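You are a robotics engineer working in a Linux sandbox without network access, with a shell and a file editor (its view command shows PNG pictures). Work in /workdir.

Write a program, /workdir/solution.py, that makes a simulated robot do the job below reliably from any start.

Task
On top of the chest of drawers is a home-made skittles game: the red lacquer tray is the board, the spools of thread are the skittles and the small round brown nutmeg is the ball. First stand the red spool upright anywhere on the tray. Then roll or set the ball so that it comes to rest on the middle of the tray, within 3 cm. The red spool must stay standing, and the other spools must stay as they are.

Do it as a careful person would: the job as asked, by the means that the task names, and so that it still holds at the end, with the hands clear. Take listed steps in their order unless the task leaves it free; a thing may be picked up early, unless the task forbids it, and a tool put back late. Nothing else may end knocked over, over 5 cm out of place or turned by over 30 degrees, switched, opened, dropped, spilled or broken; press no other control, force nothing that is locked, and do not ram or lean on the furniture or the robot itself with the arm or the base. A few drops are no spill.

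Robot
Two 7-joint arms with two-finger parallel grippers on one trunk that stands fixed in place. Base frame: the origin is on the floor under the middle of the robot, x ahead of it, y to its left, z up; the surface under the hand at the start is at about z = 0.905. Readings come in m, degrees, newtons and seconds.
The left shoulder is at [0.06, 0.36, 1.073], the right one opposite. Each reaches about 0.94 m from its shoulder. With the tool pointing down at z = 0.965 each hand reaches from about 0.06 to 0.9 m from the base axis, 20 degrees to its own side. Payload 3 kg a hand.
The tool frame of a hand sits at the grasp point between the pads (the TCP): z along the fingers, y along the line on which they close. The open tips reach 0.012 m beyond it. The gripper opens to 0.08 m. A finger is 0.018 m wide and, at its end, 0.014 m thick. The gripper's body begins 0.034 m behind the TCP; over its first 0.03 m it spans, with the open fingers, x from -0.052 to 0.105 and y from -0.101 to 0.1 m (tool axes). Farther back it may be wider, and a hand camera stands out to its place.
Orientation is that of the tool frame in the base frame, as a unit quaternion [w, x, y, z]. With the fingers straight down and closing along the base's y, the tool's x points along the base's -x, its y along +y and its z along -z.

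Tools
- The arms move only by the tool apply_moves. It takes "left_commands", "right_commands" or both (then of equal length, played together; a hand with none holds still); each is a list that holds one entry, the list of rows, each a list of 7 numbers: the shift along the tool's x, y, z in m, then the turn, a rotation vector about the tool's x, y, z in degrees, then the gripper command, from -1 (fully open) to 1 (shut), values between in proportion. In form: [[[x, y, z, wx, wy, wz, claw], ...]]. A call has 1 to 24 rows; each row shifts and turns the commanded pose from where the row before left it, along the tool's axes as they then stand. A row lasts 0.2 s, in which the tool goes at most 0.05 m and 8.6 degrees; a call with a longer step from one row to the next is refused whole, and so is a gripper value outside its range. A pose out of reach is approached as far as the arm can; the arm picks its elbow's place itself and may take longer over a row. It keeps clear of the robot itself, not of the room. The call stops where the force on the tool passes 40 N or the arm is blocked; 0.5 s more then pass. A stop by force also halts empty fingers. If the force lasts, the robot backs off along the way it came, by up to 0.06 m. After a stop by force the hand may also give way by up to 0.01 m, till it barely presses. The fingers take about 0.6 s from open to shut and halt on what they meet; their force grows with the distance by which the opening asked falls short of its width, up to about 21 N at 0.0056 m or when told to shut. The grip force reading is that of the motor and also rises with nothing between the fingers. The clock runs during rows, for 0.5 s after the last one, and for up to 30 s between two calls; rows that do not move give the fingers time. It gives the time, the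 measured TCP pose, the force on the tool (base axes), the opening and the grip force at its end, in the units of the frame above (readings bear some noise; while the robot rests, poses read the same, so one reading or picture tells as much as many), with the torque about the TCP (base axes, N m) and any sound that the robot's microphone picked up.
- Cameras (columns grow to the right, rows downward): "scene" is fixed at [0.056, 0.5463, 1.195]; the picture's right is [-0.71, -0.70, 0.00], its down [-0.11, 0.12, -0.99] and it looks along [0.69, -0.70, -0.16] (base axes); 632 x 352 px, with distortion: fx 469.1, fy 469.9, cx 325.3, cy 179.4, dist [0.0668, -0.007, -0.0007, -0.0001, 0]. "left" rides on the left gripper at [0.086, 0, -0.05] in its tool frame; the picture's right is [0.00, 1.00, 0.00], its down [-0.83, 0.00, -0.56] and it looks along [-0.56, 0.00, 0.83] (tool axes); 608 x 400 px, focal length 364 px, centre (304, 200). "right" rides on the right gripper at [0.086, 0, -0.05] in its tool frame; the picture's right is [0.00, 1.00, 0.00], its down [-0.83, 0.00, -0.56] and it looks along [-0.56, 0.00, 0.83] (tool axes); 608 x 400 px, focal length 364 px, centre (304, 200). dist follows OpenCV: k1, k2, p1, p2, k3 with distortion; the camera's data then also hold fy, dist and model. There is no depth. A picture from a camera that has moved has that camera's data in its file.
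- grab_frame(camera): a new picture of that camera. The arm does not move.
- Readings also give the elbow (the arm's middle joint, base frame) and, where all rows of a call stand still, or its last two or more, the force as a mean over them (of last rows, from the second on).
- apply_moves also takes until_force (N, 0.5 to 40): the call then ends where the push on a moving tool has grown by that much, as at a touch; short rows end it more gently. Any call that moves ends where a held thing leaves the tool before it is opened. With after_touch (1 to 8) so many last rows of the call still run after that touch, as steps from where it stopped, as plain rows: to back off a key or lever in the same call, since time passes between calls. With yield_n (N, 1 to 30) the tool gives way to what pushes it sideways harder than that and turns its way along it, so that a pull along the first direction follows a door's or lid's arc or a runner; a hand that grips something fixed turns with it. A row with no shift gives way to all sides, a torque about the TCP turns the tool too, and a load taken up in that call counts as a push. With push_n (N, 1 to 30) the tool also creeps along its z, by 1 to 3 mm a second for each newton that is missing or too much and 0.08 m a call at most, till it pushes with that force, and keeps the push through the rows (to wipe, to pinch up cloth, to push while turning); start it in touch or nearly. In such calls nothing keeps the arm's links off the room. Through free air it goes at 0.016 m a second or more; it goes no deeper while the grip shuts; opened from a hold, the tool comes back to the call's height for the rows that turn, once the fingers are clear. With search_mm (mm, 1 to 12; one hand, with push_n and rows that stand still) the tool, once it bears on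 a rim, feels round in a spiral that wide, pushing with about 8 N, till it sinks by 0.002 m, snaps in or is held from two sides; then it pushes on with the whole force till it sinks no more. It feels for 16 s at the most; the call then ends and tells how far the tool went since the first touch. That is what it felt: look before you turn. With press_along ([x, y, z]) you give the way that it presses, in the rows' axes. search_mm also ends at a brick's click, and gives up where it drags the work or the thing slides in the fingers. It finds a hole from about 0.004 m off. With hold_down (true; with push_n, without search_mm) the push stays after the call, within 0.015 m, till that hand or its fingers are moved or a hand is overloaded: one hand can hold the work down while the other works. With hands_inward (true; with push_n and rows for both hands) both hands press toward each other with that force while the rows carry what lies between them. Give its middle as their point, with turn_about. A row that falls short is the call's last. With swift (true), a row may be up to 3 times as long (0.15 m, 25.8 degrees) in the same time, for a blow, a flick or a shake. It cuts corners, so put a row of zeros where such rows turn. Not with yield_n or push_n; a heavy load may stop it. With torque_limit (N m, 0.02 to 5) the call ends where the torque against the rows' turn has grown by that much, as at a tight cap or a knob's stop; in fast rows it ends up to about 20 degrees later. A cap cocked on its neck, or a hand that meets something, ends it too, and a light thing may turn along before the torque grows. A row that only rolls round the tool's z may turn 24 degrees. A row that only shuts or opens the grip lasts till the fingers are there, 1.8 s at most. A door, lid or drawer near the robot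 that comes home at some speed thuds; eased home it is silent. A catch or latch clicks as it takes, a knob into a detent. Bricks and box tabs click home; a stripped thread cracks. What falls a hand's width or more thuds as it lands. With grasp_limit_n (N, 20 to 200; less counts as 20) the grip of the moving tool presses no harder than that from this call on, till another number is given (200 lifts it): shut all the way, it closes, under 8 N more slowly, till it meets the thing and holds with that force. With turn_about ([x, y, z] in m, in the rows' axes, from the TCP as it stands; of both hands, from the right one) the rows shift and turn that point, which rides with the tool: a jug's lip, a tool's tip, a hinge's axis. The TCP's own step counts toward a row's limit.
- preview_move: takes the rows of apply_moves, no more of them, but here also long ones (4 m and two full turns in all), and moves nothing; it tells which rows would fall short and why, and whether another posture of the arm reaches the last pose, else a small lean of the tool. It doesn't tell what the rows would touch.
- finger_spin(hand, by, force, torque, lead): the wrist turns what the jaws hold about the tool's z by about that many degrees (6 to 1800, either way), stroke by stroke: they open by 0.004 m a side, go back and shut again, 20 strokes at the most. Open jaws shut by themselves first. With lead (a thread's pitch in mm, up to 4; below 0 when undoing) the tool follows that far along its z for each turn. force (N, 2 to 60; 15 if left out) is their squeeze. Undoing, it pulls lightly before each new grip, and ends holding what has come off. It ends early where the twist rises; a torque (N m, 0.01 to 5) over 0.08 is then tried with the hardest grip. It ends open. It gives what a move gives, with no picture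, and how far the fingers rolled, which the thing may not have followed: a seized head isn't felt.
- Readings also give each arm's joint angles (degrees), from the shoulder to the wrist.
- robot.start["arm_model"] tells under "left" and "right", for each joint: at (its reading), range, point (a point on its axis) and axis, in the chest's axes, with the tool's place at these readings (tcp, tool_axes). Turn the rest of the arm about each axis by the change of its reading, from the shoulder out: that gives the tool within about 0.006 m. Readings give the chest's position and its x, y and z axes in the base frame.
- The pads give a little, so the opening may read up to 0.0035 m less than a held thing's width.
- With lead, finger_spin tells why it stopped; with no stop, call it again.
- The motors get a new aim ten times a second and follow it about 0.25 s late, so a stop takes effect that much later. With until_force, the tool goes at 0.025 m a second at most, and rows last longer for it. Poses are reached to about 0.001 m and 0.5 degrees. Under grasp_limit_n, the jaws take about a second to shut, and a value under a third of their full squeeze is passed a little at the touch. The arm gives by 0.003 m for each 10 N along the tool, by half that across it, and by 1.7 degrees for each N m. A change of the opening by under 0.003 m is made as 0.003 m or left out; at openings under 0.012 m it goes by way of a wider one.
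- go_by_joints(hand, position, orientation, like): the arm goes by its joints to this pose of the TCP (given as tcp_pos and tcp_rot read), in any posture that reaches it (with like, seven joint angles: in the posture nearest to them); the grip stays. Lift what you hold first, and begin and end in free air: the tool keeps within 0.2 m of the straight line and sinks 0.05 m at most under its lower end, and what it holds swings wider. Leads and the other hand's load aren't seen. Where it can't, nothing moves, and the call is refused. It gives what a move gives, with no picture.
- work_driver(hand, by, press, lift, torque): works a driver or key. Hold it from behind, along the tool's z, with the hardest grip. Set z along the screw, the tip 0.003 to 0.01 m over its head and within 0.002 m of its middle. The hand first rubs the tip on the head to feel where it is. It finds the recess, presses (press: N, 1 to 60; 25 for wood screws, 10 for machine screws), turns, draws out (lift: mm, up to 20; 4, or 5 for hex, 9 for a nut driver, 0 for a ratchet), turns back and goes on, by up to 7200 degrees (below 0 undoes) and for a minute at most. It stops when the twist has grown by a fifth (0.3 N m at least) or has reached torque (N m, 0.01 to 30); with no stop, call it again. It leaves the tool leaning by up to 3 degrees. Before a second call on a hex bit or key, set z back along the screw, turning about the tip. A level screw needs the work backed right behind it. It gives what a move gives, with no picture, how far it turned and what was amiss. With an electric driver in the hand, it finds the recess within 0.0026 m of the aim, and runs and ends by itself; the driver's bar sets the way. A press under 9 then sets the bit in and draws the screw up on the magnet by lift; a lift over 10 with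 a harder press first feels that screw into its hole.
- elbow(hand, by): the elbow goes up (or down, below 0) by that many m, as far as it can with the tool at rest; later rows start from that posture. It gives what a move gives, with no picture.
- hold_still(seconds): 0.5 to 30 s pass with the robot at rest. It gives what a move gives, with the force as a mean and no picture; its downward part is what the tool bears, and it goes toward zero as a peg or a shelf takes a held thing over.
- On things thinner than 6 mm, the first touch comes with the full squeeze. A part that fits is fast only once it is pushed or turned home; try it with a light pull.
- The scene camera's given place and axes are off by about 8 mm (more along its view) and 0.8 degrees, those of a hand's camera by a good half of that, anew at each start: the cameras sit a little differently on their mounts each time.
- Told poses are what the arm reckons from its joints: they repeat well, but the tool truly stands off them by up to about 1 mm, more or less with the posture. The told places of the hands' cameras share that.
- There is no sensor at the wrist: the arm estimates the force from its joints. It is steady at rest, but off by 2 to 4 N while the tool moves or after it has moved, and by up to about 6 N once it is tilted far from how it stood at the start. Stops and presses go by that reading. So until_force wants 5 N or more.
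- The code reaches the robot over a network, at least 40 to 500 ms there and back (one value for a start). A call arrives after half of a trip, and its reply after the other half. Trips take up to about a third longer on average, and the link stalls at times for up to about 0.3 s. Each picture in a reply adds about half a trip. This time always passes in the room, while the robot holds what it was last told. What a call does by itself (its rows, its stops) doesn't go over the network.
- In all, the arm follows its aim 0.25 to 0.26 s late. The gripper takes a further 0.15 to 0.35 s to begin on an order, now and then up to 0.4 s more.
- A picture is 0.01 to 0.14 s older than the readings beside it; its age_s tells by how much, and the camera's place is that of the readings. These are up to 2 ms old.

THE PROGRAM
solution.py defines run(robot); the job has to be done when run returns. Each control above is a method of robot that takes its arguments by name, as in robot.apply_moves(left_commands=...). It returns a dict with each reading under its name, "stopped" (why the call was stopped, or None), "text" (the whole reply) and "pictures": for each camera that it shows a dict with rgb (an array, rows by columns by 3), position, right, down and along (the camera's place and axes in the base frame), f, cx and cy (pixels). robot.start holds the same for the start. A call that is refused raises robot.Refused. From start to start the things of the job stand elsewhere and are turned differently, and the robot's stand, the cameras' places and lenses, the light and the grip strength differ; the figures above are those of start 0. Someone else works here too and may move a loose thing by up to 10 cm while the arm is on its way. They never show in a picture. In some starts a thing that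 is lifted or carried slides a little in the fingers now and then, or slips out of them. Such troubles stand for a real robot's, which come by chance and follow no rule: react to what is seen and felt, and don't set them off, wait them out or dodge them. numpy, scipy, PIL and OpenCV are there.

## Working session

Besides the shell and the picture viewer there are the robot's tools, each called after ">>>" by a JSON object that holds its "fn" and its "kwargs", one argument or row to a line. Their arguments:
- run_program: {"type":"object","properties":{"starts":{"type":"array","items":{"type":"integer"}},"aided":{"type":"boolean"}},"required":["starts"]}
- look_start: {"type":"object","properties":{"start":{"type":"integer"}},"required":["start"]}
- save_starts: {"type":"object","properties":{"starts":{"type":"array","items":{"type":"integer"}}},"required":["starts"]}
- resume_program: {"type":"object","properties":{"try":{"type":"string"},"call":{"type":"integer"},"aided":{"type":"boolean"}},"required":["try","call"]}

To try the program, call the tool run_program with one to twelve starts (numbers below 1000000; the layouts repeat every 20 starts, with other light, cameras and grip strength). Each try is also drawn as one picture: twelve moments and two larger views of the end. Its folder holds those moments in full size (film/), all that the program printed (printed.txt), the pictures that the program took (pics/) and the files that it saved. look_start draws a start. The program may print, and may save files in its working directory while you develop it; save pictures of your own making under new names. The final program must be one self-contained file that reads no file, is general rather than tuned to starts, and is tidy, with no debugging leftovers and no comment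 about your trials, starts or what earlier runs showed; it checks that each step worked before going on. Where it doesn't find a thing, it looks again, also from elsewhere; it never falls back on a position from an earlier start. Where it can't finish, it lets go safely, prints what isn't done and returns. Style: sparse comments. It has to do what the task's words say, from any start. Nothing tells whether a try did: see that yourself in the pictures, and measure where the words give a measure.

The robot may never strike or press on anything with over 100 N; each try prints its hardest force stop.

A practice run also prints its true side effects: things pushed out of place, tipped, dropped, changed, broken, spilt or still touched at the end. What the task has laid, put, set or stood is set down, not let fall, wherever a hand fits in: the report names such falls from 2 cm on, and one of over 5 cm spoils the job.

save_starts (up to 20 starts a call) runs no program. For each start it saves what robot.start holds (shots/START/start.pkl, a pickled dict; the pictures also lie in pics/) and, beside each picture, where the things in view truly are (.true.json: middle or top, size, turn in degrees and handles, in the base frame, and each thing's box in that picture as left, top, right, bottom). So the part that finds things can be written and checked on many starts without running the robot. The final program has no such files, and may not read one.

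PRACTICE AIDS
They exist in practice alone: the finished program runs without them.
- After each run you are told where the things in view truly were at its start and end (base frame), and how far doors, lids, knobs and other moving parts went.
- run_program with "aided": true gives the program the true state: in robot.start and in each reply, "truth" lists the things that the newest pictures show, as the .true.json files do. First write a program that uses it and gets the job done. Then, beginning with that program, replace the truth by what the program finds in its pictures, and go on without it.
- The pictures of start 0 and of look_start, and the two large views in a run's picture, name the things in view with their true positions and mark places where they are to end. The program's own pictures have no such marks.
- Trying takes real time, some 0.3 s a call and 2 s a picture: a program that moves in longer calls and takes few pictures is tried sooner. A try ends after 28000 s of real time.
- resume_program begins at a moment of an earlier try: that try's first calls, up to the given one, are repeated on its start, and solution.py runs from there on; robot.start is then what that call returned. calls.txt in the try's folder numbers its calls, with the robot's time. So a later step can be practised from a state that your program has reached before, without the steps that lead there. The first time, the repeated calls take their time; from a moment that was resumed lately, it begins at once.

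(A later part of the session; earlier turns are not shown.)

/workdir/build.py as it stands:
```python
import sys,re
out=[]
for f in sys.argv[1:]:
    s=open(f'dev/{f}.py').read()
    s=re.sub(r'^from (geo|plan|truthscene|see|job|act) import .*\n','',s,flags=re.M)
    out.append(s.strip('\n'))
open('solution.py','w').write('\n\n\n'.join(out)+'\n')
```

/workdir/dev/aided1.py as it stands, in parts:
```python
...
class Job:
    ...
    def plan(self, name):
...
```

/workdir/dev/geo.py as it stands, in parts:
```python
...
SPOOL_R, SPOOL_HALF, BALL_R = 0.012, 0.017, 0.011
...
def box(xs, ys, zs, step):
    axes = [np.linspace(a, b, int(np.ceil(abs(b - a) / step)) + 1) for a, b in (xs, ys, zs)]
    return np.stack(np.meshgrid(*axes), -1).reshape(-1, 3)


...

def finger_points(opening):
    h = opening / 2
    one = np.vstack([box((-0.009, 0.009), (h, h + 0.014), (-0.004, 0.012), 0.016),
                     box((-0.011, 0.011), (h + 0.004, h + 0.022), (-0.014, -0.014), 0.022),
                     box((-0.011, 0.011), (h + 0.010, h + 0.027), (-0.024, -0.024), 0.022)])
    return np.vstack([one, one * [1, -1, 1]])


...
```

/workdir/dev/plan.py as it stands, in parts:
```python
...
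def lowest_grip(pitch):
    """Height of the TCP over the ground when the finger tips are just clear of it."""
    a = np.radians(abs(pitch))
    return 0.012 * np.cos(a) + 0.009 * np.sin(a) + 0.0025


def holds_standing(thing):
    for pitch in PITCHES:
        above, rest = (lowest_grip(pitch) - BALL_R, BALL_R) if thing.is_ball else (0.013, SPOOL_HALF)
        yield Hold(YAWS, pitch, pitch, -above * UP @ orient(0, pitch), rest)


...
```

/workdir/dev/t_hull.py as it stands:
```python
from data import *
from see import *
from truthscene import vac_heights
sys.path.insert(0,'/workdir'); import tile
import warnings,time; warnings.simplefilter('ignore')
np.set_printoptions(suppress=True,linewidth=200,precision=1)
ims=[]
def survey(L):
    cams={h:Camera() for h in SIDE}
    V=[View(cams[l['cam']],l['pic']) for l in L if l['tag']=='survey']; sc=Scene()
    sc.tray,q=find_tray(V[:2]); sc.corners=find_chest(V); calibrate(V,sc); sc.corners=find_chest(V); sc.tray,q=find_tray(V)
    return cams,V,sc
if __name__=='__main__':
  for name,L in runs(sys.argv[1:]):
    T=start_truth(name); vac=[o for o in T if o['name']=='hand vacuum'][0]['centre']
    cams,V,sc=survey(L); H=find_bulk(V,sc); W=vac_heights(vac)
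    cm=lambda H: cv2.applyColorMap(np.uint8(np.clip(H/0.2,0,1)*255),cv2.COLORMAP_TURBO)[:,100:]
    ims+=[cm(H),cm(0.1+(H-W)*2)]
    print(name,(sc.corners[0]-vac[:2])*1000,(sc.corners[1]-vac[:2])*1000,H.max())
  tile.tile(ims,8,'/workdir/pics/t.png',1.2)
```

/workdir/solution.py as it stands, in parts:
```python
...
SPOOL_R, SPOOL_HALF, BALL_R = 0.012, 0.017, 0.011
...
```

>>> {"fn": "run_program", "kwargs": {
  "starts": [203,207,118,40]
}}

```text
start 203: the program ran to its end; ended at 2237 s after 1044 calls; force stops 0; side effects: nutmeg tipped; picture: runs/028_start203/film.png
truly, at the start (base frame, m): spool of thread middle [0.494, 0.065, 0.922], turned -162.0 degrees; tray top [0.622, -0.14, 0.91], turned 90.0 degrees; nutmeg middle [0.64, 0.127, 0.916], turned -167.0 degrees; hand vacuum power button middle [0.658, 0.3, 1.057], slid to -0.0 (shut 0.0, open 0.002); hand vacuum middle [0.578, 0.3, 0.98], turned 0.0 degrees; lacquer serving tray middle [0.622, -0.14, 0.915], turned 90.0 degrees; spool of thread middle [0.702, -0.21, 0.927], turned 0.0 degrees; spool of thread middle [0.702, -0.15, 0.927], turned 0.0 degrees; spool of thread middle [0.702, -0.09, 0.927], turned 0.0 degrees; chest towel drawer middle [0.531, -0.122, 0.779], slid to -0.0 (shut 0.0, open 0.302); pendulum clock door middle [0.691, -0.641, 1.28], turned to 0.0 degrees (shut 0.0, open 100.0); lucky gourd ornament middle [0.72, 0.47, 0.95], turned -90.0 degrees
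truly, at the end (base frame, m): spool of thread middle [0.494, 0.065, 0.922], turned -162.0 degrees; tray top [0.622, -0.14, 0.91], turned 90.0 degrees; nutmeg middle [0.559, 0.092, 0.915], turned -117.0 degrees; lacquer serving tray middle [0.622, -0.14, 0.915], turned 90.0 degrees; spool of thread middle [0.702, -0.09, 0.927], turned 0.0 degrees; spool of thread middle [0.702, -0.15, 0.927], turned 0.0 degrees; pendulum clock door middle [0.691, -0.641, 1.28], turned to 0.0 degrees (shut 0.0, open 100.0); spool of thread middle [0.702, -0.21, 0.927], turned 0.0 degrees; hand vacuum power button middle [0.658, 0.3, 1.057], slid to -0.0 (shut 0.0, open 0.002)
truly, parts that move: hand vacuum power button slides from 0 (shut) to 2 (open) mm: -0 at the start, -0 to -0 on the way, -0 at the end; chest towel drawer slides from 0 (shut) to 302 (open) mm: -0 at the start, -0 to -0 on the way, -0 at the end; pendulum clock door turns from 0 (shut) to 100 (open) degrees: 0 at the start, 0 to 0 on the way, 0 at the end; chest origami drawer slides from 0 (shut) to 302 (open) mm: 0 at the start, 0 to 0 on the way, 0 at the end; chest shirt drawer slides from 0 (shut) to 302 (open) mm: 0 at the start, 0 to 0 on the way, 0 at the end
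RECHECK ball None
TAKE False
Not done: exp acacacacacAcacacacacacacaCacacacacacacacacacacacacacacacacacacacacacacacacacacacacacacacacacacacacacacac?cacac

start 207: the program ran to its end; ended at 1876 s after 1054 calls; force stops 0; side effects: none; picture: runs/028_start207/film.png
truly, at the start (base frame, m): spool of thread middle [0.646, 0.153, 0.922], turned 36.0 degrees; tray top [0.58, -0.055, 0.91], turned 90.0 degrees; nutmeg middle [0.486, 0.185, 0.916], turned 144.0 degrees; hand vacuum power button middle [0.658, 0.35, 1.057], slid to -0.0 (shut 0.0, open 0.002); hand vacuum middle [0.578, 0.35, 0.98], turned 0.0 degrees; spool of thread middle [0.66, -0.125, 0.927], turned 0.0 degrees; lucky gourd ornament middle [0.72, 0.52, 0.95], turned -90.0 degrees; spool of thread middle [0.66, -0.065, 0.927], turned 0.0 degrees; lacquer serving tray middle [0.58, -0.055, 0.915], turned 90.0 degrees; spool of thread middle [0.66, -0.005, 0.927], turned 0.0 degrees; chest origami drawer middle [0.531, 0.372, 0.779], slid to 0.0 (shut 0.0, open 0.302); pendulum clock door middle [0.691, -0.591, 1.28], turned to 0.0 degrees (shut 0.0, open 100.0); chest towel drawer middle [0.531, -0.072, 0.779], slid to -0.0 (shut 0.0, open 0.302)
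truly, at the end (base frame, m): spool of thread middle [0.646, 0.153, 0.922], turned 36.0 degrees; tray top [0.58, -0.055, 0.91], turned 90.0 degrees; nutmeg middle [0.452, 0.304, 0.916], turned 105.0 degrees; hand vacuum power button middle [0.658, 0.35, 1.057], slid to -0.0 (shut 0.0, open 0.002); hand vacuum middle [0.578, 0.35, 0.98], turned 0.0 degrees; pendulum clock door middle [0.691, -0.591, 1.28], turned to 0.0 degrees (shut 0.0, open 100.0); pendulum clock winding crank middle [0.748, -0.62, 1.275], turned to 0.0 degrees (shut 0.0, open 360.0); lucky gourd ornament middle [0.72, 0.52, 0.95], turned -90.0 degrees
truly, parts that move: hand vacuum power button slides from 0 (shut) to 2 (open) mm: -0 at the start, -0 to -0 on the way, -0 at the end; chest origami drawer slides from 0 (shut) to 302 (open) mm: 0 at the start, 0 to 0 on the way, 0 at the end; pendulum clock door turns from 0 (shut) to 100 (open) degrees: 0 at the start, 0 to 0 on the way, 0 at the end; chest towel drawer slides from 0 (shut) to 302 (open) mm: -0 at the start, -0 to -0 on the way, -0 at the end; pendulum clock winding crank turns from 0 (shut) to 360 (open) degrees: 0 at the start, 0 to 0 on the way, 0 at the end
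RECHECK ball None
TAKE False
Not done: exp acacacacacacacacacacacacacacacacacacacac?cacacacacacacacacacacacacacacacacacacacacacacacacacacacacacacacacacac

start 118: the program ran to its end; ended at 1849 s after 1044 calls; force stops 1, the hardest at 40 N; side effects: nutmeg tipped; picture: runs/028_start118/film.png
truly, at the start (base frame, m): spool of thread middle [0.533, 0.099, 0.922], turned -153.0 degrees; tray top [0.64, -0.14, 0.91], turned 90.0 degrees; nutmeg middle [0.444, 0.091, 0.916], turned 76.0 degrees; hand vacuum power button middle [0.658, 0.3, 1.057], slid to -0.0 (shut 0.0, open 0.002); lacquer serving tray middle [0.64, -0.14, 0.915], turned 90.0 degrees; spool of thread middle [0.72, -0.21, 0.927], turned 0.0 degrees; spool of thread middle [0.72, -0.15, 0.927], turned 0.0 degrees; spool of thread middle [0.72, -0.09, 0.927], turned 0.0 degrees; hand vacuum middle [0.578, 0.3, 0.98], turned 0.0 degrees; chest towel drawer middle [0.531, -0.122, 0.779], slid to -0.0 (shut 0.0, open 0.302); lucky gourd ornament middle [0.72, 0.47, 0.95], turned -90.0 degrees
truly, at the end (base frame, m): spool of thread middle [0.533, 0.099, 0.922], turned -153.0 degrees; tray top [0.641, -0.148, 0.91], turned 92.0 degrees; nutmeg middle [0.523, 0.029, 0.915], turned -137.0 degrees; lacquer serving tray middle [0.641, -0.148, 0.915], turned 92.0 degrees; spool of thread middle [0.72, -0.095, 0.927], turned 1.0 degrees; spool of thread middle [0.721, -0.155, 0.927], turned 1.0 degrees; pendulum clock door middle [0.691, -0.641, 1.28], turned to 0.0 degrees (shut 0.0, open 100.0); spool of thread middle [0.723, -0.215, 0.927], turned 1.0 degrees
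truly, parts that move: hand vacuum power button slides from 0 (shut) to 2 (open) mm: -0 at the start, -0 to -0 on the way, -0 at the end; chest towel drawer slides from 0 (shut) to 302 (open) mm: -0 at the start, -0 to -0 on the way, -0 at the end; pendulum clock door turns from 0 (shut) to 100 (open) degrees: 0 at the start, 0 to 0 on the way, 0 at the end; chest origami drawer slides from 0 (shut) to 302 (open) mm: 0 at the start, 0 to 0 on the way, 0 at the end; chest shirt drawer slides from 0 (shut) to 302 (open) mm: 0 at the start, 0 to 0 on the way, 0 at the end; chest sock drawer slides from 0 (shut) to 302 (open) mm: -0 at the start, -0 to -0 on the way, -0 at the end
RECHECK ball None
TAKE False
Not done: exp acAcacacacacacacacacacacacacacacacacaca?acacacacacacacacacacacacacacacacacacacacacacacacacacacacacacacacacacac

start 40: the program ran to its end; ended at 1923 s after 1043 calls; force stops 0; side effects: nutmeg tipped; picture: runs/028_start40/film.png
truly, at the start (base frame, m): spool of thread middle [0.568, 0.079, 0.922], turned -120.0 degrees; tray top [0.661, -0.14, 0.91], turned 90.0 degrees; nutmeg middle [0.687, 0.091, 0.916], turned 73.0 degrees; hand vacuum power button middle [0.658, 0.3, 1.057], slid to -0.0 (shut 0.0, open 0.002); hand vacuum middle [0.578, 0.3, 0.98], turned 0.0 degrees; lacquer serving tray middle [0.661, -0.14, 0.915], turned 90.0 degrees; spool of thread middle [0.741, -0.21, 0.927], turned 0.0 degrees; spool of thread middle [0.741, -0.15, 0.927], turned 0.0 degrees; spool of thread middle [0.741, -0.09, 0.927], turned 0.0 degrees; lucky gourd ornament middle [0.72, 0.47, 0.95], turned -90.0 degrees; chest towel drawer middle [0.531, -0.122, 0.779], slid to -0.0 (shut 0.0, open 0.302)
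truly, at the end (base frame, m): spool of thread middle [0.568, 0.079, 0.922], turned -120.0 degrees; tray top [0.661, -0.14, 0.91], turned 90.0 degrees; nutmeg middle [0.711, 0.101, 0.915], turned 94.0 degrees; hand vacuum power button middle [0.658, 0.3, 1.057], slid to -0.0 (shut 0.0, open 0.002); hand vacuum middle [0.578, 0.3, 0.98], turned 0.0 degrees; pendulum clock door middle [0.691, -0.641, 1.28], turned to 0.0 degrees (shut 0.0, open 100.0); spool of thread middle [0.741, -0.09, 0.927], turned 0.0 degrees; lacquer serving tray middle [0.661, -0.14, 0.915], turned 90.0 degrees
truly, parts that move: hand vacuum power button slides from 0 (shut) to 2 (open) mm: -0 at the start, -0 to -0 on the way, -0 at the end; chest towel drawer slides from 0 (shut) to 302 (open) mm: -0 at the start, -0 to -0 on the way, -0 at the end; pendulum clock door turns from 0 (shut) to 100 (open) degrees: 0 at the start, 0 to 0 on the way, 0 at the end; chest origami drawer slides from 0 (shut) to 302 (open) mm: 0 at the start, 0 to 0 on the way, 0 at the end; chest shirt drawer slides from 0 (shut) to 302 (open) mm: 0 at the start, 0 to 0 on the way, 0 at the end
TAKE False
Not done: exp acacacacacaCacacacacacacacacacacacacacacacacacacacacacacacacacacacacacacacacacacac?cacAcacacacAcacacacacacacac
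```

```bash
cd /workdir; f=runs/028_start118/dbg.txt; grep -nE '^(PLAN|UPDATE|TAKE F|RECHECK .* None)' $f | cut -c1-150; grep -n -B5 -A3 'passed its li' $f | cut -c1-150; grep -n 'grip 0 ->' $f | awk '{printf "%s ", $NF*1000}'
```

```text
27:UPDATE 12 True tray [0.6374, -0.139] -0.1 {'red': [0.5318, 0.0997, 0.922], 'ball': [0.4429, 0.0916, 0.916]} 3
29:PLAN ('ball', 'left', [0.443, 0.092, 0.92, 0.0, 0.0], 0.05, [0.637, -0.139, 0.924, 0.0, 0.0]) 0.2
32:RECHECK ball None
37:UPDATE 2 True tray [0.6365, -0.1395] -0.5 {'red': [0.5317, 0.0988, 0.922], 'ball': [0.5153, 0.0507, 0.916]} 4
38:PLAN ('ball', 'left', [0.515, 0.051, 0.92, -80.0, 0.0], 0.05, [0.637, -0.139, 0.924, -30.0, 0.0]) 0.2
73:UPDATE 2 True tray [0.637, -0.1396] -0.4 {'red': [0.532, 0.0986, 0.922], 'ball': [0.5151, 0.0522, 0.916]} 4
74:PLAN ('ball', 'left', [0.515, 0.052, 0.919, -80.0, 0.0], 0.05, [0.637, -0.14, 0.924, -30.0, 0.0]) 0.2
445:TAKE False
455:UPDATE 4 True tray [0.6362, -0.1404] -0.2 {'red': [0.5319, 0.0989, 0.922], 'ball': [0.5194, 0.0336, 0.916]} 6
456:PLAN ('ball', 'left', [0.519, 0.034, 0.919, -50.0, 0.0], 0.05, [0.636, -0.14, 0.924, -30.0, 0.0]) 0.3
1167:UPDATE 2 True tray [0.6378, -0.1472] 1.4 {'red': [0.5316, 0.0988, 0.922], 'ball': [0.523, 0.0281, 0.916]} 4
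19.4 18.7 20.1 19.7 19.4 19 20.1 18.7 20.1 18.7 19.4 19.4 19.7 18.7 19.4 19.4 19.4 19.4 19.4 19.4 19.4 18.7 19.4 19.4 19.7 18.7 19.4 19.7 19.4 19 19.4 19.4 19.4 19.4 19.4 19.4 19.4 18.7 18.7 0 19.4 19.7 19.4 19.7 19.4 19.7 19.7 19.7 19.4 19.4 19.7 19.4 19.7 19.7 19.4 18.7 20.1 18.7 19.4 18.7 19.4 18.7 20.1 19 19.4 19.7 20.1 18.7 19.4 18.7 18.4 18.4 18.7 18.4 18.4 18.4 18.4 18.4 18.4 18.4 18.4 18.4 18.4 18.4 18.4 18.4 18.4 18.4 18.4 18.4 18.4 18.4 18.4 18.4 18.4 18.4 18.4 18.4 18.4 18.4 18.7 18.4 18.4 18.4 18.4 18.4 18.4 18.4 18.4 18.4 
```

```bash
cd /workdir; f=runs/028_start118/dbg.txt; sed -n 459,470p $f | cut -c1-175; echo; python3 - <<'E'
import re,ast
L=open('/workdir/runs/028_start118/dbg.txt').read().split('\n')
for i,l in enumerate(L):
    m=re.search(r'F (\[.*?\])',l)
    if m and max(map(abs,ast.literal_eval(m.group(1))))>7 or ('STOP' in l and 'changed by as' not in l): print(i,l[:200])
E
```

```text
RECHECK ball True
  t=720.4 left to [0.519, 0.034, 0.949, -45.293, 0.0] n1 err [0.2, 0.4, 0.5, 0.0, -0.2] open 0.0496 F [-0.1, 0.2, -1.5] q7 -5.3 
  t=721.5 left to [0.519, 0.034, 0.949, -45.293, 0.0] n1 err [-0.3, -0.5, -0.5, 0.0, -0.2] open 0.0496 F [-0.4, -0.8, -1.0] q7 -5.2 
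  t=723.5 left to [0.519, 0.034, 0.919, -45.293, 0.0] n1 err [-0.0, -0.3, 0.7, 0.0, 0.2] open 0.0496 F [-1.6, -0.5, -0.2] q7 -4.1 
  grip 0 -> 0.0194
TAKE True
  t=726.7 left to [0.519, 0.034, 0.947, -45.293, 0.0] n1 err [-0.1, 0.2, -0.1, 0.0, 0.2] open 0.0194 F [-0.9, -1.3, -0.7] q7 -5.4 
  t=731.8 left to [0.519, 0.034, 0.915, -45.293, 0.0] n1 err [-0.5, 0.2, 4.6, 0.0, -0.2] open 0.0194 F [0.1, -0.2, -1.1] q7 -4.0 STOP stopped in row 12 (left hand): the force 
  grip 0.04 -> 0.0405
PUT True
  t=735.1 left to [0.519, 0.034, 0.95, -45.284, -0.212] n1 err [-0.4, 0.3, -0.1, 0.0, 0.0] open 0.0405 F [0.6, -1.1, -2.0] q7 -5.4 
  t=736.6 left to [0.519, 0.034, 0.951, -48.635, 0.0] n1 err [0.6, 0.1, -0.2, 0.1, -0.2] open 0.0503 F [-0.3, -0.3, -1.4] q7 -8.6 

66   t=102.5 left to [0.515, 0.051, 0.948, -76.229, 0.0] n1 err [-0.7, 0.8, -0.1, 0.0, -0.1] open 0.0 F [0.0, -1.3, -0.5] q7 -40.1 STOP stopped in row 4 (left hand): the held thing left the tool; the com
```

```bash
cd /workdir/dev; (python3 t_mc.py ball2 > /tmp/b2_old.txt &  python3 t_mc.py lie > /tmp/l_old.txt; wait); python3 - <<'E'
s=open('geo.py').read()
a='''def finger_points(opening):
    h = opening / 2
    one = np.vstack([box((-0.009, 0.009), (h, h + 0.014), (-0.004, 0.012), 0.016),
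'''
b='''def finger_points(opening):
    """Points on the fingers, and on the way that their tips take as they close on a thing."""
    h = opening / 2
    one = np.vstack([box((-0.009, 0.009), (BALL_R, h), (0.012, 0.012), 0.009),
                     box((-0.009, 0.009), (h, h + 0.014), (-0.004, 0.012), 0.016),
'''
assert a in s; open('geo.py','w').write(s.replace(a,b))
E
(python3 t_mc.py ball2 > /tmp/b2.txt &  python3 t_mc.py lie > /tmp/l.txt; wait); for f in b2_old b2 l_old l; do echo $f $(tail -1 /tmp/$f.txt | sed -E 's/np.float64//g; s/[()]//g' | cut -c1-420); grep -c NOROUTE /tmp/$f.txt; done
```

```text
b2_old ball2 ['lift', 0.03, 368, 'lift', 0.04, 2, 'lift', 0.05, 9, 'lift', 0.07, 1, 1, 371, 2, 9]
0
b2 ball2 ['lift', 0.03, 369, 'lift', 0.04, 2, 'lift', 0.05, 9, 1, 370, 2, 10]
0
l_old lie ['none', 14, 'lift', 0.03, 258, 'lift', 0.04, 87, 'lift', 0.05, 19, 'lift', 0.07, 1, 'lift', 0.14, 1, 'turn', -15.0, 58.0, 136, 'turn', -22.0, 55.0, 63, 'turn', -30.0, 45.0, 12, 'turn', 38.0, -35.0, 36, 1, 247, 2, 50, 3, 53, 4, 1, 5, 15]
0
l lie ['none', 14, 'lift', 0.03, 258, 'lift', 0.04, 87, 'lift', 0.05, 19, 'lift', 0.07, 1, 'lift', 0.14, 1, 'turn', -15.0, 58.0, 136, 'turn', -22.0, 55.0, 63, 'turn', -30.0, 45.0, 12, 'turn', 38.0, -35.0, 36, 1, 247, 2, 50, 3, 53, 4, 1, 5, 15]
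0
```

```bash
cd /workdir; python3 - <<'E'
s=open('dev/plan.py').read()
a='''        above, rest = (lowest_grip(pitch) - BALL_R, BALL_R) if thing.is_ball else (0.013, SPOOL_HALF)
'''
b='''        above = max(lowest_grip(pitch) - BALL_R, 0.0055) if thing.is_ball else 0.013
        rest = BALL_R if thing.is_ball else SPOOL_HALF
'''
assert a in s; open('dev/plan.py','w').write(s.replace(a,b))
E
(cd dev; python3 t_mc.py ball | tail -1 | sed -E 's/np.float64//g; s/[()]//g'); python3 build.py geo see plan act job; cp solution.py final2.py; grep -nE 'open\(|pickle|print|truth|import' solution.py; awk 'length>110' solution.py; python3 -c "import solution"
```

```text
ball ['none', 7, 'lift', 0.03, 333, 'lift', 0.04, 8, 'lift', 0.05, 32, 1, 369, 2, 4]
2:from dataclasses import dataclass, field
3:from itertools import product
5:import cv2
6:import numpy as np
7:from scipy import ndimage
8:from scipy.optimize import least_squares, minimize
9:from scipy.spatial.transform import Rotation
1030:        print(f"Not done: {'; '.join(STEPS[name] for name in job.open_steps())} ({trouble}).")
```

>>> {"fn": "run_program", "kwargs": {
  "starts": [400,401,402,403,404,405,406,407,408,419]
}}

```text
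start 400: the program ran to its end; ended at 102 s after 63 calls; force stops 0; side effects: none; picture: runs/029_start400/film.png
truly, at the start (base frame, m): spool of thread middle [0.568, 0.079, 0.922], turned -120.0 degrees; tray top [0.661, -0.14, 0.91], turned 90.0 degrees; nutmeg middle [0.687, 0.091, 0.916], turned 73.0 degrees; hand vacuum power button middle [0.658, 0.3, 1.057], slid to -0.0 (shut 0.0, open 0.002); hand vacuum middle [0.578, 0.3, 0.98], turned 0.0 degrees; lacquer serving tray middle [0.661, -0.14, 0.915], turned 90.0 degrees; spool of thread middle [0.741, -0.21, 0.927], turned 0.0 degrees; spool of thread middle [0.741, -0.15, 0.927], turned 0.0 degrees; spool of thread middle [0.741, -0.09, 0.927], turned 0.0 degrees; pendulum clock door middle [0.691, -0.641, 1.28], turned to 0.0 degrees (shut 0.0, open 100.0); lucky gourd ornament middle [0.72, 0.47, 0.95], turned -90.0 degrees; chest origami drawer middle [0.531, 0.322, 0.779], slid to 0.0 (shut 0.0, open 0.302)
truly, at the end (base frame, m): spool of thread middle [0.596, -0.033, 0.927], turned -84.0 degrees; tray top [0.661, -0.14, 0.91], turned 90.0 degrees; nutmeg middle [0.661, -0.139, 0.921], turned 67.0 degrees; hand vacuum power button middle [0.658, 0.3, 1.057], slid to -0.0 (shut 0.0, open 0.002); hand vacuum middle [0.578, 0.3, 0.98], turned 0.0 degrees; pendulum clock door middle [0.691, -0.641, 1.28], turned to 0.0 degrees (shut 0.0, open 100.0); spool of thread middle [0.741, -0.09, 0.927], turned 0.0 degrees; lacquer serving tray middle [0.661, -0.14, 0.915], turned 90.0 degrees
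truly, parts that move: hand vacuum power button slides from 0 (shut) to 2 (open) mm: -0 at the start, -0 to -0 on the way, -0 at the end; pendulum clock door turns from 0 (shut) to 100 (open) degrees: 0 at the start, 0 to 0 on the way, 0 at the end; chest origami drawer slides from 0 (shut) to 302 (open) mm: 0 at the start, 0 to 0 on the way, 0 at the end; chest towel drawer slides from 0 (shut) to 302 (open) mm: -0 at the start, -0 to -0 on the way, -0 at the end; chest sock drawer slides from 0 (shut) to 302 (open) mm: -0 at the start, -0 to -0 on the way, -0 at the end; chest shirt drawer slides from 0 (shut) to 302 (open) mm: 0 at the start, 0 to 0 on the way, 0 at the end

start 401: the program ran to its end; ended at 98 s after 52 calls; force stops 0; side effects: none; picture: runs/029_start401/film.png
truly, at the start (base frame, m): spool of thread middle [0.565, 0.03, 0.922], turned -74.0 degrees; tray top [0.58, -0.241, 0.91], turned 90.0 degrees; nutmeg middle [0.609, 0.077, 0.916], turned -125.0 degrees; hand vacuum power button middle [0.658, 0.25, 1.057], slid to -0.0 (shut 0.0, open 0.002); hand vacuum middle [0.578, 0.25, 0.98], turned 0.0 degrees; lacquer serving tray middle [0.58, -0.241, 0.915], turned 90.0 degrees; spool of thread middle [0.66, -0.251, 0.927], turned 0.0 degrees; spool of thread middle [0.66, -0.311, 0.927], turned 0.0 degrees; spool of thread middle [0.66, -0.191, 0.927], turned 0.0 degrees; lucky gourd ornament middle [0.72, 0.42, 0.95], turned -90.0 degrees; chest origami drawer middle [0.531, 0.272, 0.779], slid to 0.0 (shut 0.0, open 0.302)
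truly, at the end (base frame, m): spool of thread middle [0.514, -0.137, 0.927], turned -74.0 degrees; tray top [0.58, -0.241, 0.91], turned 90.0 degrees; nutmeg middle [0.578, -0.237, 0.921], turned -125.0 degrees; spool of thread middle [0.66, -0.191, 0.927], turned 0.0 degrees; hand vacuum power button middle [0.658, 0.25, 1.057], slid to -0.0 (shut 0.0, open 0.002); lacquer serving tray middle [0.58, -0.241, 0.915], turned 90.0 degrees; spool of thread middle [0.66, -0.251, 0.927], turned 0.0 degrees; pendulum clock door middle [0.691, -0.691, 1.28], turned to 0.0 degrees (shut 0.0, open 100.0); spool of thread middle [0.66, -0.311, 0.927], turned 0.0 degrees; hand vacuum middle [0.578, 0.25, 0.98], turned 0.0 degrees
truly, parts that move: hand vacuum power button slides from 0 (shut) to 2 (open) mm: -0 at the start, -0 to -0 on the way, -0 at the end; chest origami drawer slides from 0 (shut) to 302 (open) mm: 0 at the start, 0 to 0 on the way, 0 at the end; chest towel drawer slides from 0 (shut) to 302 (open) mm: -0 at the start, -0 to -0 on the way, -0 at the end; pendulum clock door turns from 0 (shut) to 100 (open) degrees: 0 at the start, 0 to 0 on the way, 0 at the end; chest shirt drawer slides from 0 (shut) to 302 (open) mm: 0 at the start, 0 to 0 on the way, 0 at the end

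start 402: the program ran to its end; ended at 119 s after 58 calls; force stops 0; side effects: none; picture: runs/029_start402/film.png
truly, at the start (base frame, m): spool of thread middle [0.608, 0.109, 0.922], turned -44.0 degrees; tray top [0.58, -0.115, 0.91], turned 90.0 degrees; nutmeg middle [0.563, 0.074, 0.916], turned 94.0 degrees; hand vacuum power button middle [0.658, 0.25, 1.057], slid to -0.0 (shut 0.0, open 0.002); hand vacuum middle [0.578, 0.25, 0.98], turned 0.0 degrees; spool of thread middle [0.66, -0.185, 0.927], turned 0.0 degrees; spool of thread middle [0.66, -0.125, 0.927], turned 0.0 degrees; lacquer serving tray middle [0.58, -0.115, 0.915], turned 90.0 degrees; spool of thread middle [0.66, -0.065, 0.927], turned 0.0 degrees; lucky gourd ornament middle [0.72, 0.42, 0.95], turned -90.0 degrees; chest origami drawer middle [0.531, 0.272, 0.779], slid to 0.0 (shut 0.0, open 0.302); chest towel drawer middle [0.531, -0.172, 0.779], slid to -0.0 (shut 0.0, open 0.302)
truly, at the end (base frame, m): spool of thread middle [0.646, -0.011, 0.927], turned -144.0 degrees; tray top [0.58, -0.115, 0.91], turned 90.0 degrees; nutmeg middle [0.579, -0.116, 0.921], turned 95.0 degrees; spool of thread middle [0.66, -0.065, 0.927], turned 0.0 degrees; lacquer serving tray middle [0.58, -0.115, 0.915], turned 90.0 degrees; spool of thread middle [0.66, -0.125, 0.927], turned 0.0 degrees; spool of thread middle [0.66, -0.185, 0.927], turned 0.0 degrees; hand vacuum power button middle [0.658, 0.25, 1.057], slid to -0.0 (shut 0.0, open 0.002); pendulum clock door middle [0.691, -0.691, 1.28], turned to 0.0 degrees (shut 0.0, open 100.0); hand vacuum middle [0.578, 0.25, 0.98], turned 0.0 degrees
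truly, parts that move: hand vacuum power button slides from 0 (shut) to 2 (open) mm: -0 at the start, -0 to -0 on the way, -0 at the end; chest origami drawer slides from 0 (shut) to 302 (open) mm: 0 at the start, 0 to 0 on the way, 0 at the end; chest towel drawer slides from 0 (shut) to 302 (open) mm: -0 at the start, -0 to -0 on the way, -0 at the end; chest sock drawer slides from 0 (shut) to 302 (open) mm: -0 at the start, -0 to -0 on the way, -0 at the end; chest shirt drawer slides from 0 (shut) to 302 (open) mm: 0 at the start, 0 to 0 on the way, 0 at the end; pendulum clock door turns from 0 (shut) to 100 (open) degrees: 0 at the start, 0 to 0 on the way, 0 at the end

start 403: the program ran to its end; ended at 144 s after 65 calls; force stops 0; side effects: none; picture: runs/029_start403/film.png
truly, at the start (base frame, m): spool of thread middle [0.494, 0.065, 0.922], turned -162.0 degrees; tray top [0.622, -0.14, 0.91], turned 90.0 degrees; nutmeg middle [0.64, 0.127, 0.916], turned -167.0 degrees; hand vacuum power button middle [0.658, 0.3, 1.057], slid to -0.0 (shut 0.0, open 0.002); hand vacuum middle [0.578, 0.3, 0.98], turned 0.0 degrees; spool of thread middle [0.702, -0.21, 0.927], turned 0.0 degrees; lacquer serving tray middle [0.622, -0.14, 0.915], turned 90.0 degrees; spool of thread middle [0.702, -0.15, 0.927], turned 0.0 degrees; spool of thread middle [0.702, -0.09, 0.927], turned 0.0 degrees; lucky gourd ornament middle [0.72, 0.47, 0.95], turned -90.0 degrees; pendulum clock door middle [0.691, -0.641, 1.28], turned to 0.0 degrees (shut 0.0, open 100.0); chest origami drawer middle [0.531, 0.322, 0.779], slid to 0.0 (shut 0.0, open 0.302); chest towel drawer middle [0.531, -0.122, 0.779], slid to -0.0 (shut 0.0, open 0.302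)
truly, at the end (base frame, m): spool of thread middle [0.556, -0.036, 0.927], turned -162.0 degrees; tray top [0.622, -0.14, 0.91], turned 90.0 degrees; nutmeg middle [0.62, -0.142, 0.921], turned -167.0 degrees; lacquer serving tray middle [0.622, -0.14, 0.915], turned 90.0 degrees; spool of thread middle [0.702, -0.09, 0.927], turned 0.0 degrees; spool of thread middle [0.702, -0.15, 0.927], turned 0.0 degrees; pendulum clock door middle [0.691, -0.641, 1.28], turned to 0.0 degrees (shut 0.0, open 100.0); spool of thread middle [0.702, -0.21, 0.927], turned 0.0 degrees; hand vacuum power button middle [0.658, 0.3, 1.057], slid to -0.0 (shut 0.0, open 0.002)
truly, parts that move: hand vacuum power button slides from 0 (shut) to 2 (open) mm: -0 at the start, -0 to -0 on the way, -0 at the end; pendulum clock door turns from 0 (shut) to 100 (open) degrees: 0 at the start, 0 to 0 on the way, 0 at the end; chest origami drawer slides from 0 (shut) to 302 (open) mm: 0 at the start, 0 to 0 on the way, 0 at the end; chest towel drawer slides from 0 (shut) to 302 (open) mm: -0 at the start, -0 to -0 on the way, -0 at the end

start 404: the program ran to its end; ended at 92 s after 52 calls; force stops 0; side effects: none; picture: runs/029_start404/film.png
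truly, at the start (base frame, m): spool of thread middle [0.487, 0.073, 0.922], turned -37.0 degrees; tray top [0.53, -0.146, 0.91], turned 90.0 degrees; nutmeg middle [0.428, 0.061, 0.916], turned 53.0 degrees; hand vacuum power button middle [0.608, 0.25, 1.057], slid to -0.0 (shut 0.0, open 0.002); spool of thread middle [0.61, -0.216, 0.927], turned 0.0 degrees; hand vacuum middle [0.528, 0.25, 0.98], turned 0.0 degrees; spool of thread middle [0.61, -0.156, 0.927], turned 0.0 degrees; lacquer serving tray middle [0.53, -0.146, 0.915], turned 90.0 degrees; spool of thread middle [0.61, -0.096, 0.927], turned 0.0 degrees; lucky gourd ornament middle [0.67, 0.42, 0.95], turned -90.0 degrees; chest towel drawer middle [0.481, -0.172, 0.779], slid to -0.0 (shut 0.0, open 0.302); chest origami drawer middle [0.481, 0.272, 0.779], slid to 0.0 (shut 0.0, open 0.302); pendulum clock door middle [0.641, -0.691, 1.28], turned to 0.0 degrees (shut 0.0, open 100.0)
truly, at the end (base frame, m): spool of thread middle [0.595, -0.043, 0.927], turned -37.0 degrees; tray top [0.53, -0.146, 0.91], turned 90.0 degrees; nutmeg middle [0.529, -0.146, 0.921], turned 54.0 degrees; spool of thread middle [0.61, -0.096, 0.927], turned 0.0 degrees; spool of thread middle [0.61, -0.156, 0.927], turned 0.0 degrees; lacquer serving tray middle [0.53, -0.146, 0.915], turned 90.0 degrees; spool of thread middle [0.61, -0.216, 0.927], turned 0.0 degrees; pendulum clock door middle [0.641, -0.691, 1.28], turned to 0.0 degrees (shut 0.0, open 100.0); hand vacuum power button middle [0.608, 0.25, 1.057], slid to -0.0 (shut 0.0, open 0.002); hand vacuum middle [0.528, 0.25, 0.98], turned 0.0 degrees
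truly, parts that move: hand vacuum power button slides from 0 (shut) to 2 (open) mm: -0 at the start, -0 to -0 on the way, -0 at the end; chest towel drawer slides from 0 (shut) to 302 (open) mm: -0 at the start, -0 to -0 on the way, -0 at the end; chest origami drawer slides from 0 (shut) to 302 (open) mm: 0 at the start, 0 to 0 on the way, 0 at the end; pendulum clock door turns from 0 (shut) to 100 (open) degrees: 0 at the start, 0 to 0 on the way, 0 at the end; chest shirt drawer slides from 0 (shut) to 302 (open) mm: 0 at the start, 0 to 0 on the way, 0 at the end

start 405: the program ran to its end; ended at 98 s after 55 calls; force stops 0; side effects: none; picture: runs/029_start405/film.png
truly, at the start (base frame, m): spool of thread middle [0.565, 0.099, 0.922], turned -159.0 degrees; tray top [0.703, -0.14, 0.91], turned 90.0 degrees; nutmeg middle [0.662, 0.126, 0.916], turned 132.0 degrees; hand vacuum power button middle [0.708, 0.3, 1.057], slid to -0.0 (shut 0.0, open 0.002); hand vacuum middle [0.628, 0.3, 0.98], turned 0.0 degrees; lacquer serving tray middle [0.703, -0.14, 0.915], turned 90.0 degrees; lucky gourd ornament middle [0.77, 0.47, 0.95], turned -90.0 degrees; spool of thread middle [0.783, -0.21, 0.927], turned 0.0 degrees; spool of thread middle [0.783, -0.15, 0.927], turned 0.0 degrees; spool of thread middle [0.783, -0.09, 0.927], turned 0.0 degrees; chest origami drawer middle [0.581, 0.322, 0.779], slid to 0.0 (shut 0.0, open 0.302); chest towel drawer middle [0.581, -0.122, 0.779], slid to -0.0 (shut 0.0, open 0.302)
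truly, at the end (base frame, m): spool of thread middle [0.637, -0.035, 0.927], turned -159.0 degrees; tray top [0.703, -0.14, 0.91], turned 90.0 degrees; nutmeg middle [0.701, -0.138, 0.921], turned 132.0 degrees; hand vacuum power button middle [0.708, 0.3, 1.057], slid to -0.0 (shut 0.0, open 0.002); hand vacuum middle [0.628, 0.3, 0.98], turned 0.0 degrees; lacquer serving tray middle [0.703, -0.14, 0.915], turned 90.0 degrees; spool of thread middle [0.783, -0.09, 0.927], turned 0.0 degrees
truly, parts that move: hand vacuum power button slides from 0 (shut) to 2 (open) mm: -0 at the start, -0 to -0 on the way, -0 at the end; chest origami drawer slides from 0 (shut) to 302 (open) mm: 0 at the start, 0 to 0 on the way, 0 at the end; chest towel drawer slides from 0 (shut) to 302 (open) mm: -0 at the start, -0 to -0 on the way, -0 at the end; pendulum clock door turns from 0 (shut) to 100 (open) degrees: 0 at the start, 0 to 0 on the way, 0 at the end; chest shirt drawer slides from 0 (shut) to 302 (open) mm: 0 at the start, 0 to 0 on the way, 0 at the end; chest sock drawer slides from 0 (shut) to 302 (open) mm: -0 at the start, -0 to -0 on the way, -0 at the end

start 406: the program ran to its end; ended at 104 s after 54 calls; force stops 0; side effects: none; picture: runs/029_start406/film.png
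truly, at the start (base frame, m): spool of thread middle [0.545, 0.109, 0.922], turned 138.0 degrees; tray top [0.689, -0.09, 0.91], turned 90.0 degrees; nutmeg middle [0.699, 0.168, 0.916], turned -127.0 degrees; hand vacuum power button middle [0.658, 0.35, 1.057], slid to -0.0 (shut 0.0, open 0.002); hand vacuum middle [0.578, 0.35, 0.98], turned 0.0 degrees; lacquer serving tray middle [0.689, -0.09, 0.915], turned 90.0 degrees; spool of thread middle [0.769, -0.16, 0.927], turned 0.0 degrees; spool of thread middle [0.769, -0.1, 0.927], turned 0.0 degrees; spool of thread middle [0.769, -0.04, 0.927], turned 0.0 degrees; chest origami drawer middle [0.531, 0.372, 0.779], slid to 0.0 (shut 0.0, open 0.302); lucky gourd ornament middle [0.72, 0.52, 0.95], turned -90.0 degrees; chest towel drawer middle [0.531, -0.072, 0.779], slid to -0.0 (shut 0.0, open 0.302)
truly, at the end (base frame, m): spool of thread middle [0.622, 0.016, 0.927], turned 138.0 degrees; tray top [0.689, -0.09, 0.91], turned 90.0 degrees; nutmeg middle [0.687, -0.09, 0.921], turned -127.0 degrees; hand vacuum power button middle [0.658, 0.35, 1.057], slid to -0.0 (shut 0.0, open 0.002); hand vacuum middle [0.578, 0.35, 0.98], turned 0.0 degrees; pendulum clock door middle [0.691, -0.591, 1.28], turned to 0.0 degrees (shut 0.0, open 100.0); spool of thread middle [0.769, -0.04, 0.927], turned 0.0 degrees; lacquer serving tray middle [0.689, -0.09, 0.915], turned 90.0 degrees; spool of thread middle [0.769, -0.1, 0.927], turned 0.0 degrees
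truly, parts that move: hand vacuum power button slides from 0 (shut) to 2 (open) mm: -0 at the start, -0 to -0 on the way, -0 at the end; chest origami drawer slides from 0 (shut) to 302 (open) mm: 0 at the start, 0 to 0 on the way, 0 at the end; chest towel drawer slides from 0 (shut) to 302 (open) mm: -0 at the start, -0 to -0 on the way, -0 at the end; chest shirt drawer slides from 0 (shut) to 302 (open) mm: 0 at the start, 0 to 0 on the way, 0 at the end; chest sock drawer slides from 0 (shut) to 302 (open) mm: -0 at the start, -0 to -0 on the way, -0 at the end; pendulum clock door turns from 0 (shut) to 100 (open) degrees: 0 at the start, 0 to 0 on the way, 0 at the end

start 407: the program ran to its end; ended at 116 s after 58 calls; force stops 0; side effects: none; picture: runs/029_start407/film.png
truly, at the start (base frame, m): spool of thread middle [0.646, 0.153, 0.922], turned 36.0 degrees; tray top [0.58, -0.055, 0.91], turned 90.0 degrees; nutmeg middle [0.486, 0.185, 0.916], turned 144.0 degrees; hand vacuum power button middle [0.658, 0.35, 1.057], slid to -0.0 (shut 0.0, open 0.002); spool of thread middle [0.66, -0.125, 0.927], turned 0.0 degrees; hand vacuum middle [0.578, 0.35, 0.98], turned 0.0 degrees; lacquer serving tray middle [0.58, -0.055, 0.915], turned 90.0 degrees; spool of thread middle [0.66, -0.065, 0.927], turned 0.0 degrees; spool of thread middle [0.66, -0.005, 0.927], turned 0.0 degrees; chest towel drawer middle [0.531, -0.072, 0.779], slid to -0.0 (shut 0.0, open 0.302); lucky gourd ornament middle [0.72, 0.52, 0.95], turned -90.0 degrees; chest origami drawer middle [0.531, 0.372, 0.779], slid to 0.0 (shut 0.0, open 0.302)
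truly, at the end (base frame, m): spool of thread middle [0.644, 0.052, 0.927], turned -80.0 degrees; tray top [0.58, -0.055, 0.91], turned 90.0 degrees; nutmeg middle [0.579, -0.054, 0.921], turned 144.0 degrees; lacquer serving tray middle [0.58, -0.055, 0.915], turned 90.0 degrees; spool of thread middle [0.66, -0.065, 0.927], turned 0.0 degrees; spool of thread middle [0.66, -0.005, 0.927], turned 0.0 degrees; spool of thread middle [0.66, -0.125, 0.927], turned 0.0 degrees; pendulum clock door middle [0.691, -0.591, 1.28], turned to 0.0 degrees (shut 0.0, open 100.0); pendulum clock winding crank middle [0.748, -0.62, 1.275], turned to 0.0 degrees (shut 0.0, open 360.0)
truly, parts that move: hand vacuum power button slides from 0 (shut) to 2 (open) mm: -0 at the start, -0 to -0 on the way, -0 at the end; chest towel drawer slides from 0 (shut) to 302 (open) mm: -0 at the start, -0 to -0 on the way, -0 at the end; chest origami drawer slides from 0 (shut) to 302 (open) mm: 0 at the start, 0 to 0 on the way, 0 at the end; pendulum clock door turns from 0 (shut) to 100 (open) degrees: 0 at the start, 0 to 0 on the way, 0 at the end; chest shirt drawer slides from 0 (shut) to 302 (open) mm: 0 at the start, 0 to 0 on the way, 0 at the end; pendulum clock winding crank turns from 0 (shut) to 360 (open) degrees: 0 at the start, 0 to 0 on the way, 0 at the end

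start 408: the program ran to its end; ended at 96 s after 53 calls; force stops 0; side effects: none; picture: runs/029_start408/film.png
truly, at the start (base frame, m): spool of thread middle [0.443, 0.131, 0.922], turned 46.0 degrees; tray top [0.58, -0.083, 0.91], turned 90.0 degrees; nutmeg middle [0.496, 0.136, 0.916], turned 149.0 degrees; spool of thread middle [0.66, -0.153, 0.927], turned 0.0 degrees; hand vacuum power button middle [0.658, 0.3, 1.057], slid to -0.0 (shut 0.0, open 0.002); spool of thread middle [0.66, -0.093, 0.927], turned 0.0 degrees; lacquer serving tray middle [0.58, -0.083, 0.915], turned 90.0 degrees; spool of thread middle [0.66, -0.033, 0.927], turned 0.0 degrees; hand vacuum middle [0.578, 0.3, 0.98], turned 0.0 degrees; chest towel drawer middle [0.531, -0.122, 0.779], slid to -0.0 (shut 0.0, open 0.302); lucky gourd ornament middle [0.72, 0.47, 0.95], turned -90.0 degrees; chest origami drawer middle [0.531, 0.322, 0.779], slid to 0.0 (shut 0.0, open 0.302)
truly, at the end (base frame, m): spool of thread middle [0.641, 0.021, 0.927], turned 47.0 degrees; tray top [0.58, -0.083, 0.91], turned 90.0 degrees; nutmeg middle [0.579, -0.081, 0.921], turned 153.0 degrees; lacquer serving tray middle [0.58, -0.083, 0.915], turned 90.0 degrees; spool of thread middle [0.66, -0.033, 0.927], turned 0.0 degrees; spool of thread middle [0.66, -0.093, 0.927], turned 0.0 degrees; spool of thread middle [0.66, -0.153, 0.927], turned 0.0 degrees; pendulum clock door middle [0.691, -0.641, 1.28], turned to 0.0 degrees (shut 0.0, open 100.0); hand vacuum power button middle [0.658, 0.3, 1.057], slid to -0.0 (shut 0.0, open 0.002)
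truly, parts that move: hand vacuum power button slides from 0 (shut) to 2 (open) mm: -0 at the start, -0 to -0 on the way, -0 at the end; chest towel drawer slides from 0 (shut) to 302 (open) mm: -0 at the start, -0 to -0 on the way, -0 at the end; chest origami drawer slides from 0 (shut) to 302 (open) mm: 0 at the start, 0 to 0 on the way, 0 at the end; chest sock drawer slides from 0 (shut) to 302 (open) mm: -0 at the start, -0 to -0 on the way, -0 at the end; chest shirt drawer slides from 0 (shut) to 302 (open) mm: 0 at the start, 0 to 0 on the way, 0 at the end; pendulum clock door turns from 0 (shut) to 100 (open) degrees: 0 at the start, 0 to 0 on the way, 0 at the end

start 419: the program ran to its end; ended at 114 s after 62 calls; force stops 0; side effects: none; picture: runs/029_start419/film.png
truly, at the start (base frame, m): spool of thread middle [0.51, 0.195, 0.922], turned 0.0 degrees; tray top [0.53, -0.025, 0.91], turned 90.0 degrees; nutmeg middle [0.42, 0.215, 0.916], turned 0.0 degrees; hand vacuum power button middle [0.608, 0.3, 1.057], slid to -0.0 (shut 0.0, open 0.002); hand vacuum middle [0.528, 0.3, 0.98], turned 0.0 degrees; spool of thread middle [0.61, -0.095, 0.927], turned 0.0 degrees; spool of thread middle [0.61, -0.035, 0.927], turned 0.0 degrees; lacquer serving tray middle [0.53, -0.025, 0.915], turned 90.0 degrees; spool of thread middle [0.61, 0.025, 0.927], turned 0.0 degrees; lucky gourd ornament middle [0.67, 0.47, 0.95], turned -90.0 degrees; chest origami drawer middle [0.481, 0.322, 0.779], slid to 0.0 (shut 0.0, open 0.302); chest towel drawer middle [0.481, -0.122, 0.779], slid to -0.0 (shut 0.0, open 0.302)
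truly, at the end (base frame, m): spool of thread middle [0.594, 0.08, 0.927], turned 47.0 degrees; tray top [0.53, -0.025, 0.91], turned 90.0 degrees; nutmeg middle [0.529, -0.025, 0.921], turned 1.0 degrees; spool of thread middle [0.61, -0.095, 0.927], turned 0.0 degrees; spool of thread middle [0.61, -0.035, 0.927], turned 0.0 degrees; spool of thread middle [0.61, 0.025, 0.927], turned 0.0 degrees; lacquer serving tray middle [0.53, -0.025, 0.915], turned 90.0 degrees; hand vacuum power button middle [0.608, 0.3, 1.057], slid to -0.0 (shut 0.0, open 0.002); hand vacuum middle [0.528, 0.3, 0.98], turned 0.0 degrees
truly, parts that move: hand vacuum power button slides from 0 (shut) to 2 (open) mm: -0 at the start, -0 to -0 on the way, -0 at the end; chest origami drawer slides from 0 (shut) to 302 (open) mm: 0 at the start, 0 to 0 on the way, 0 at the end; chest towel drawer slides from 0 (shut) to 302 (open) mm: -0 at the start, -0 to -0 on the way, -0 at the end; chest sock drawer slides from 0 (shut) to 302 (open) mm: -0 at the start, -0 to -0 on the way, -0 at the end; chest shirt drawer slides from 0 (shut) to 302 (open) mm: 0 at the start, 0 to 0 on the way, 0 at the end
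```

```bash
cd /workdir; for s in 400 401 402 403 404 405 406 407 408 419; do echo $s $(awk '{printf "%s", substr($4,1,1)}' runs/029_start$s/calls.txt) $(cat runs/029_start$s/printed.txt); done; cmp solution.py runs/029_start403/solution.py && echo same
```

```text
400 aagagagagaagagagagagagagagagagagagaaaaaaaaagagagaaaaaaaaaagagag
401 aagagagagaagagagagagagagagaaaaaaaaagagagaaaaaaaaagag
402 aagagagagaagagagagagagagagagagagaaaaaaaaagagagaaaaaaaaagag
403 aagagagagaagagagagagagagagaaaaaaaaagagagaaaaahaagagagaaaaaaaaagag
404 aagagagagaagagagagagagagagaaaaaaaaagagagaaaaaaaaagag
405 aagagagagaagagagagagagagagaaaaaaaaagagaagaaaaaaaaagagag
406 aagagagagaagagagagagagagagaaaaaaaaagagagaaaaaaaaagagag
407 aagagagagaagagagagagagagagagagagaaaaaaaaagagagaaaaaaaaagag
408 aagagagagaagagagagagagagagaaaaaaaaagagagaaaaaaaaaagag
419 aagagagagaagagagagagagagaagagagaagaaaaaaaaagagagagaaaaaaaaagag
same
```

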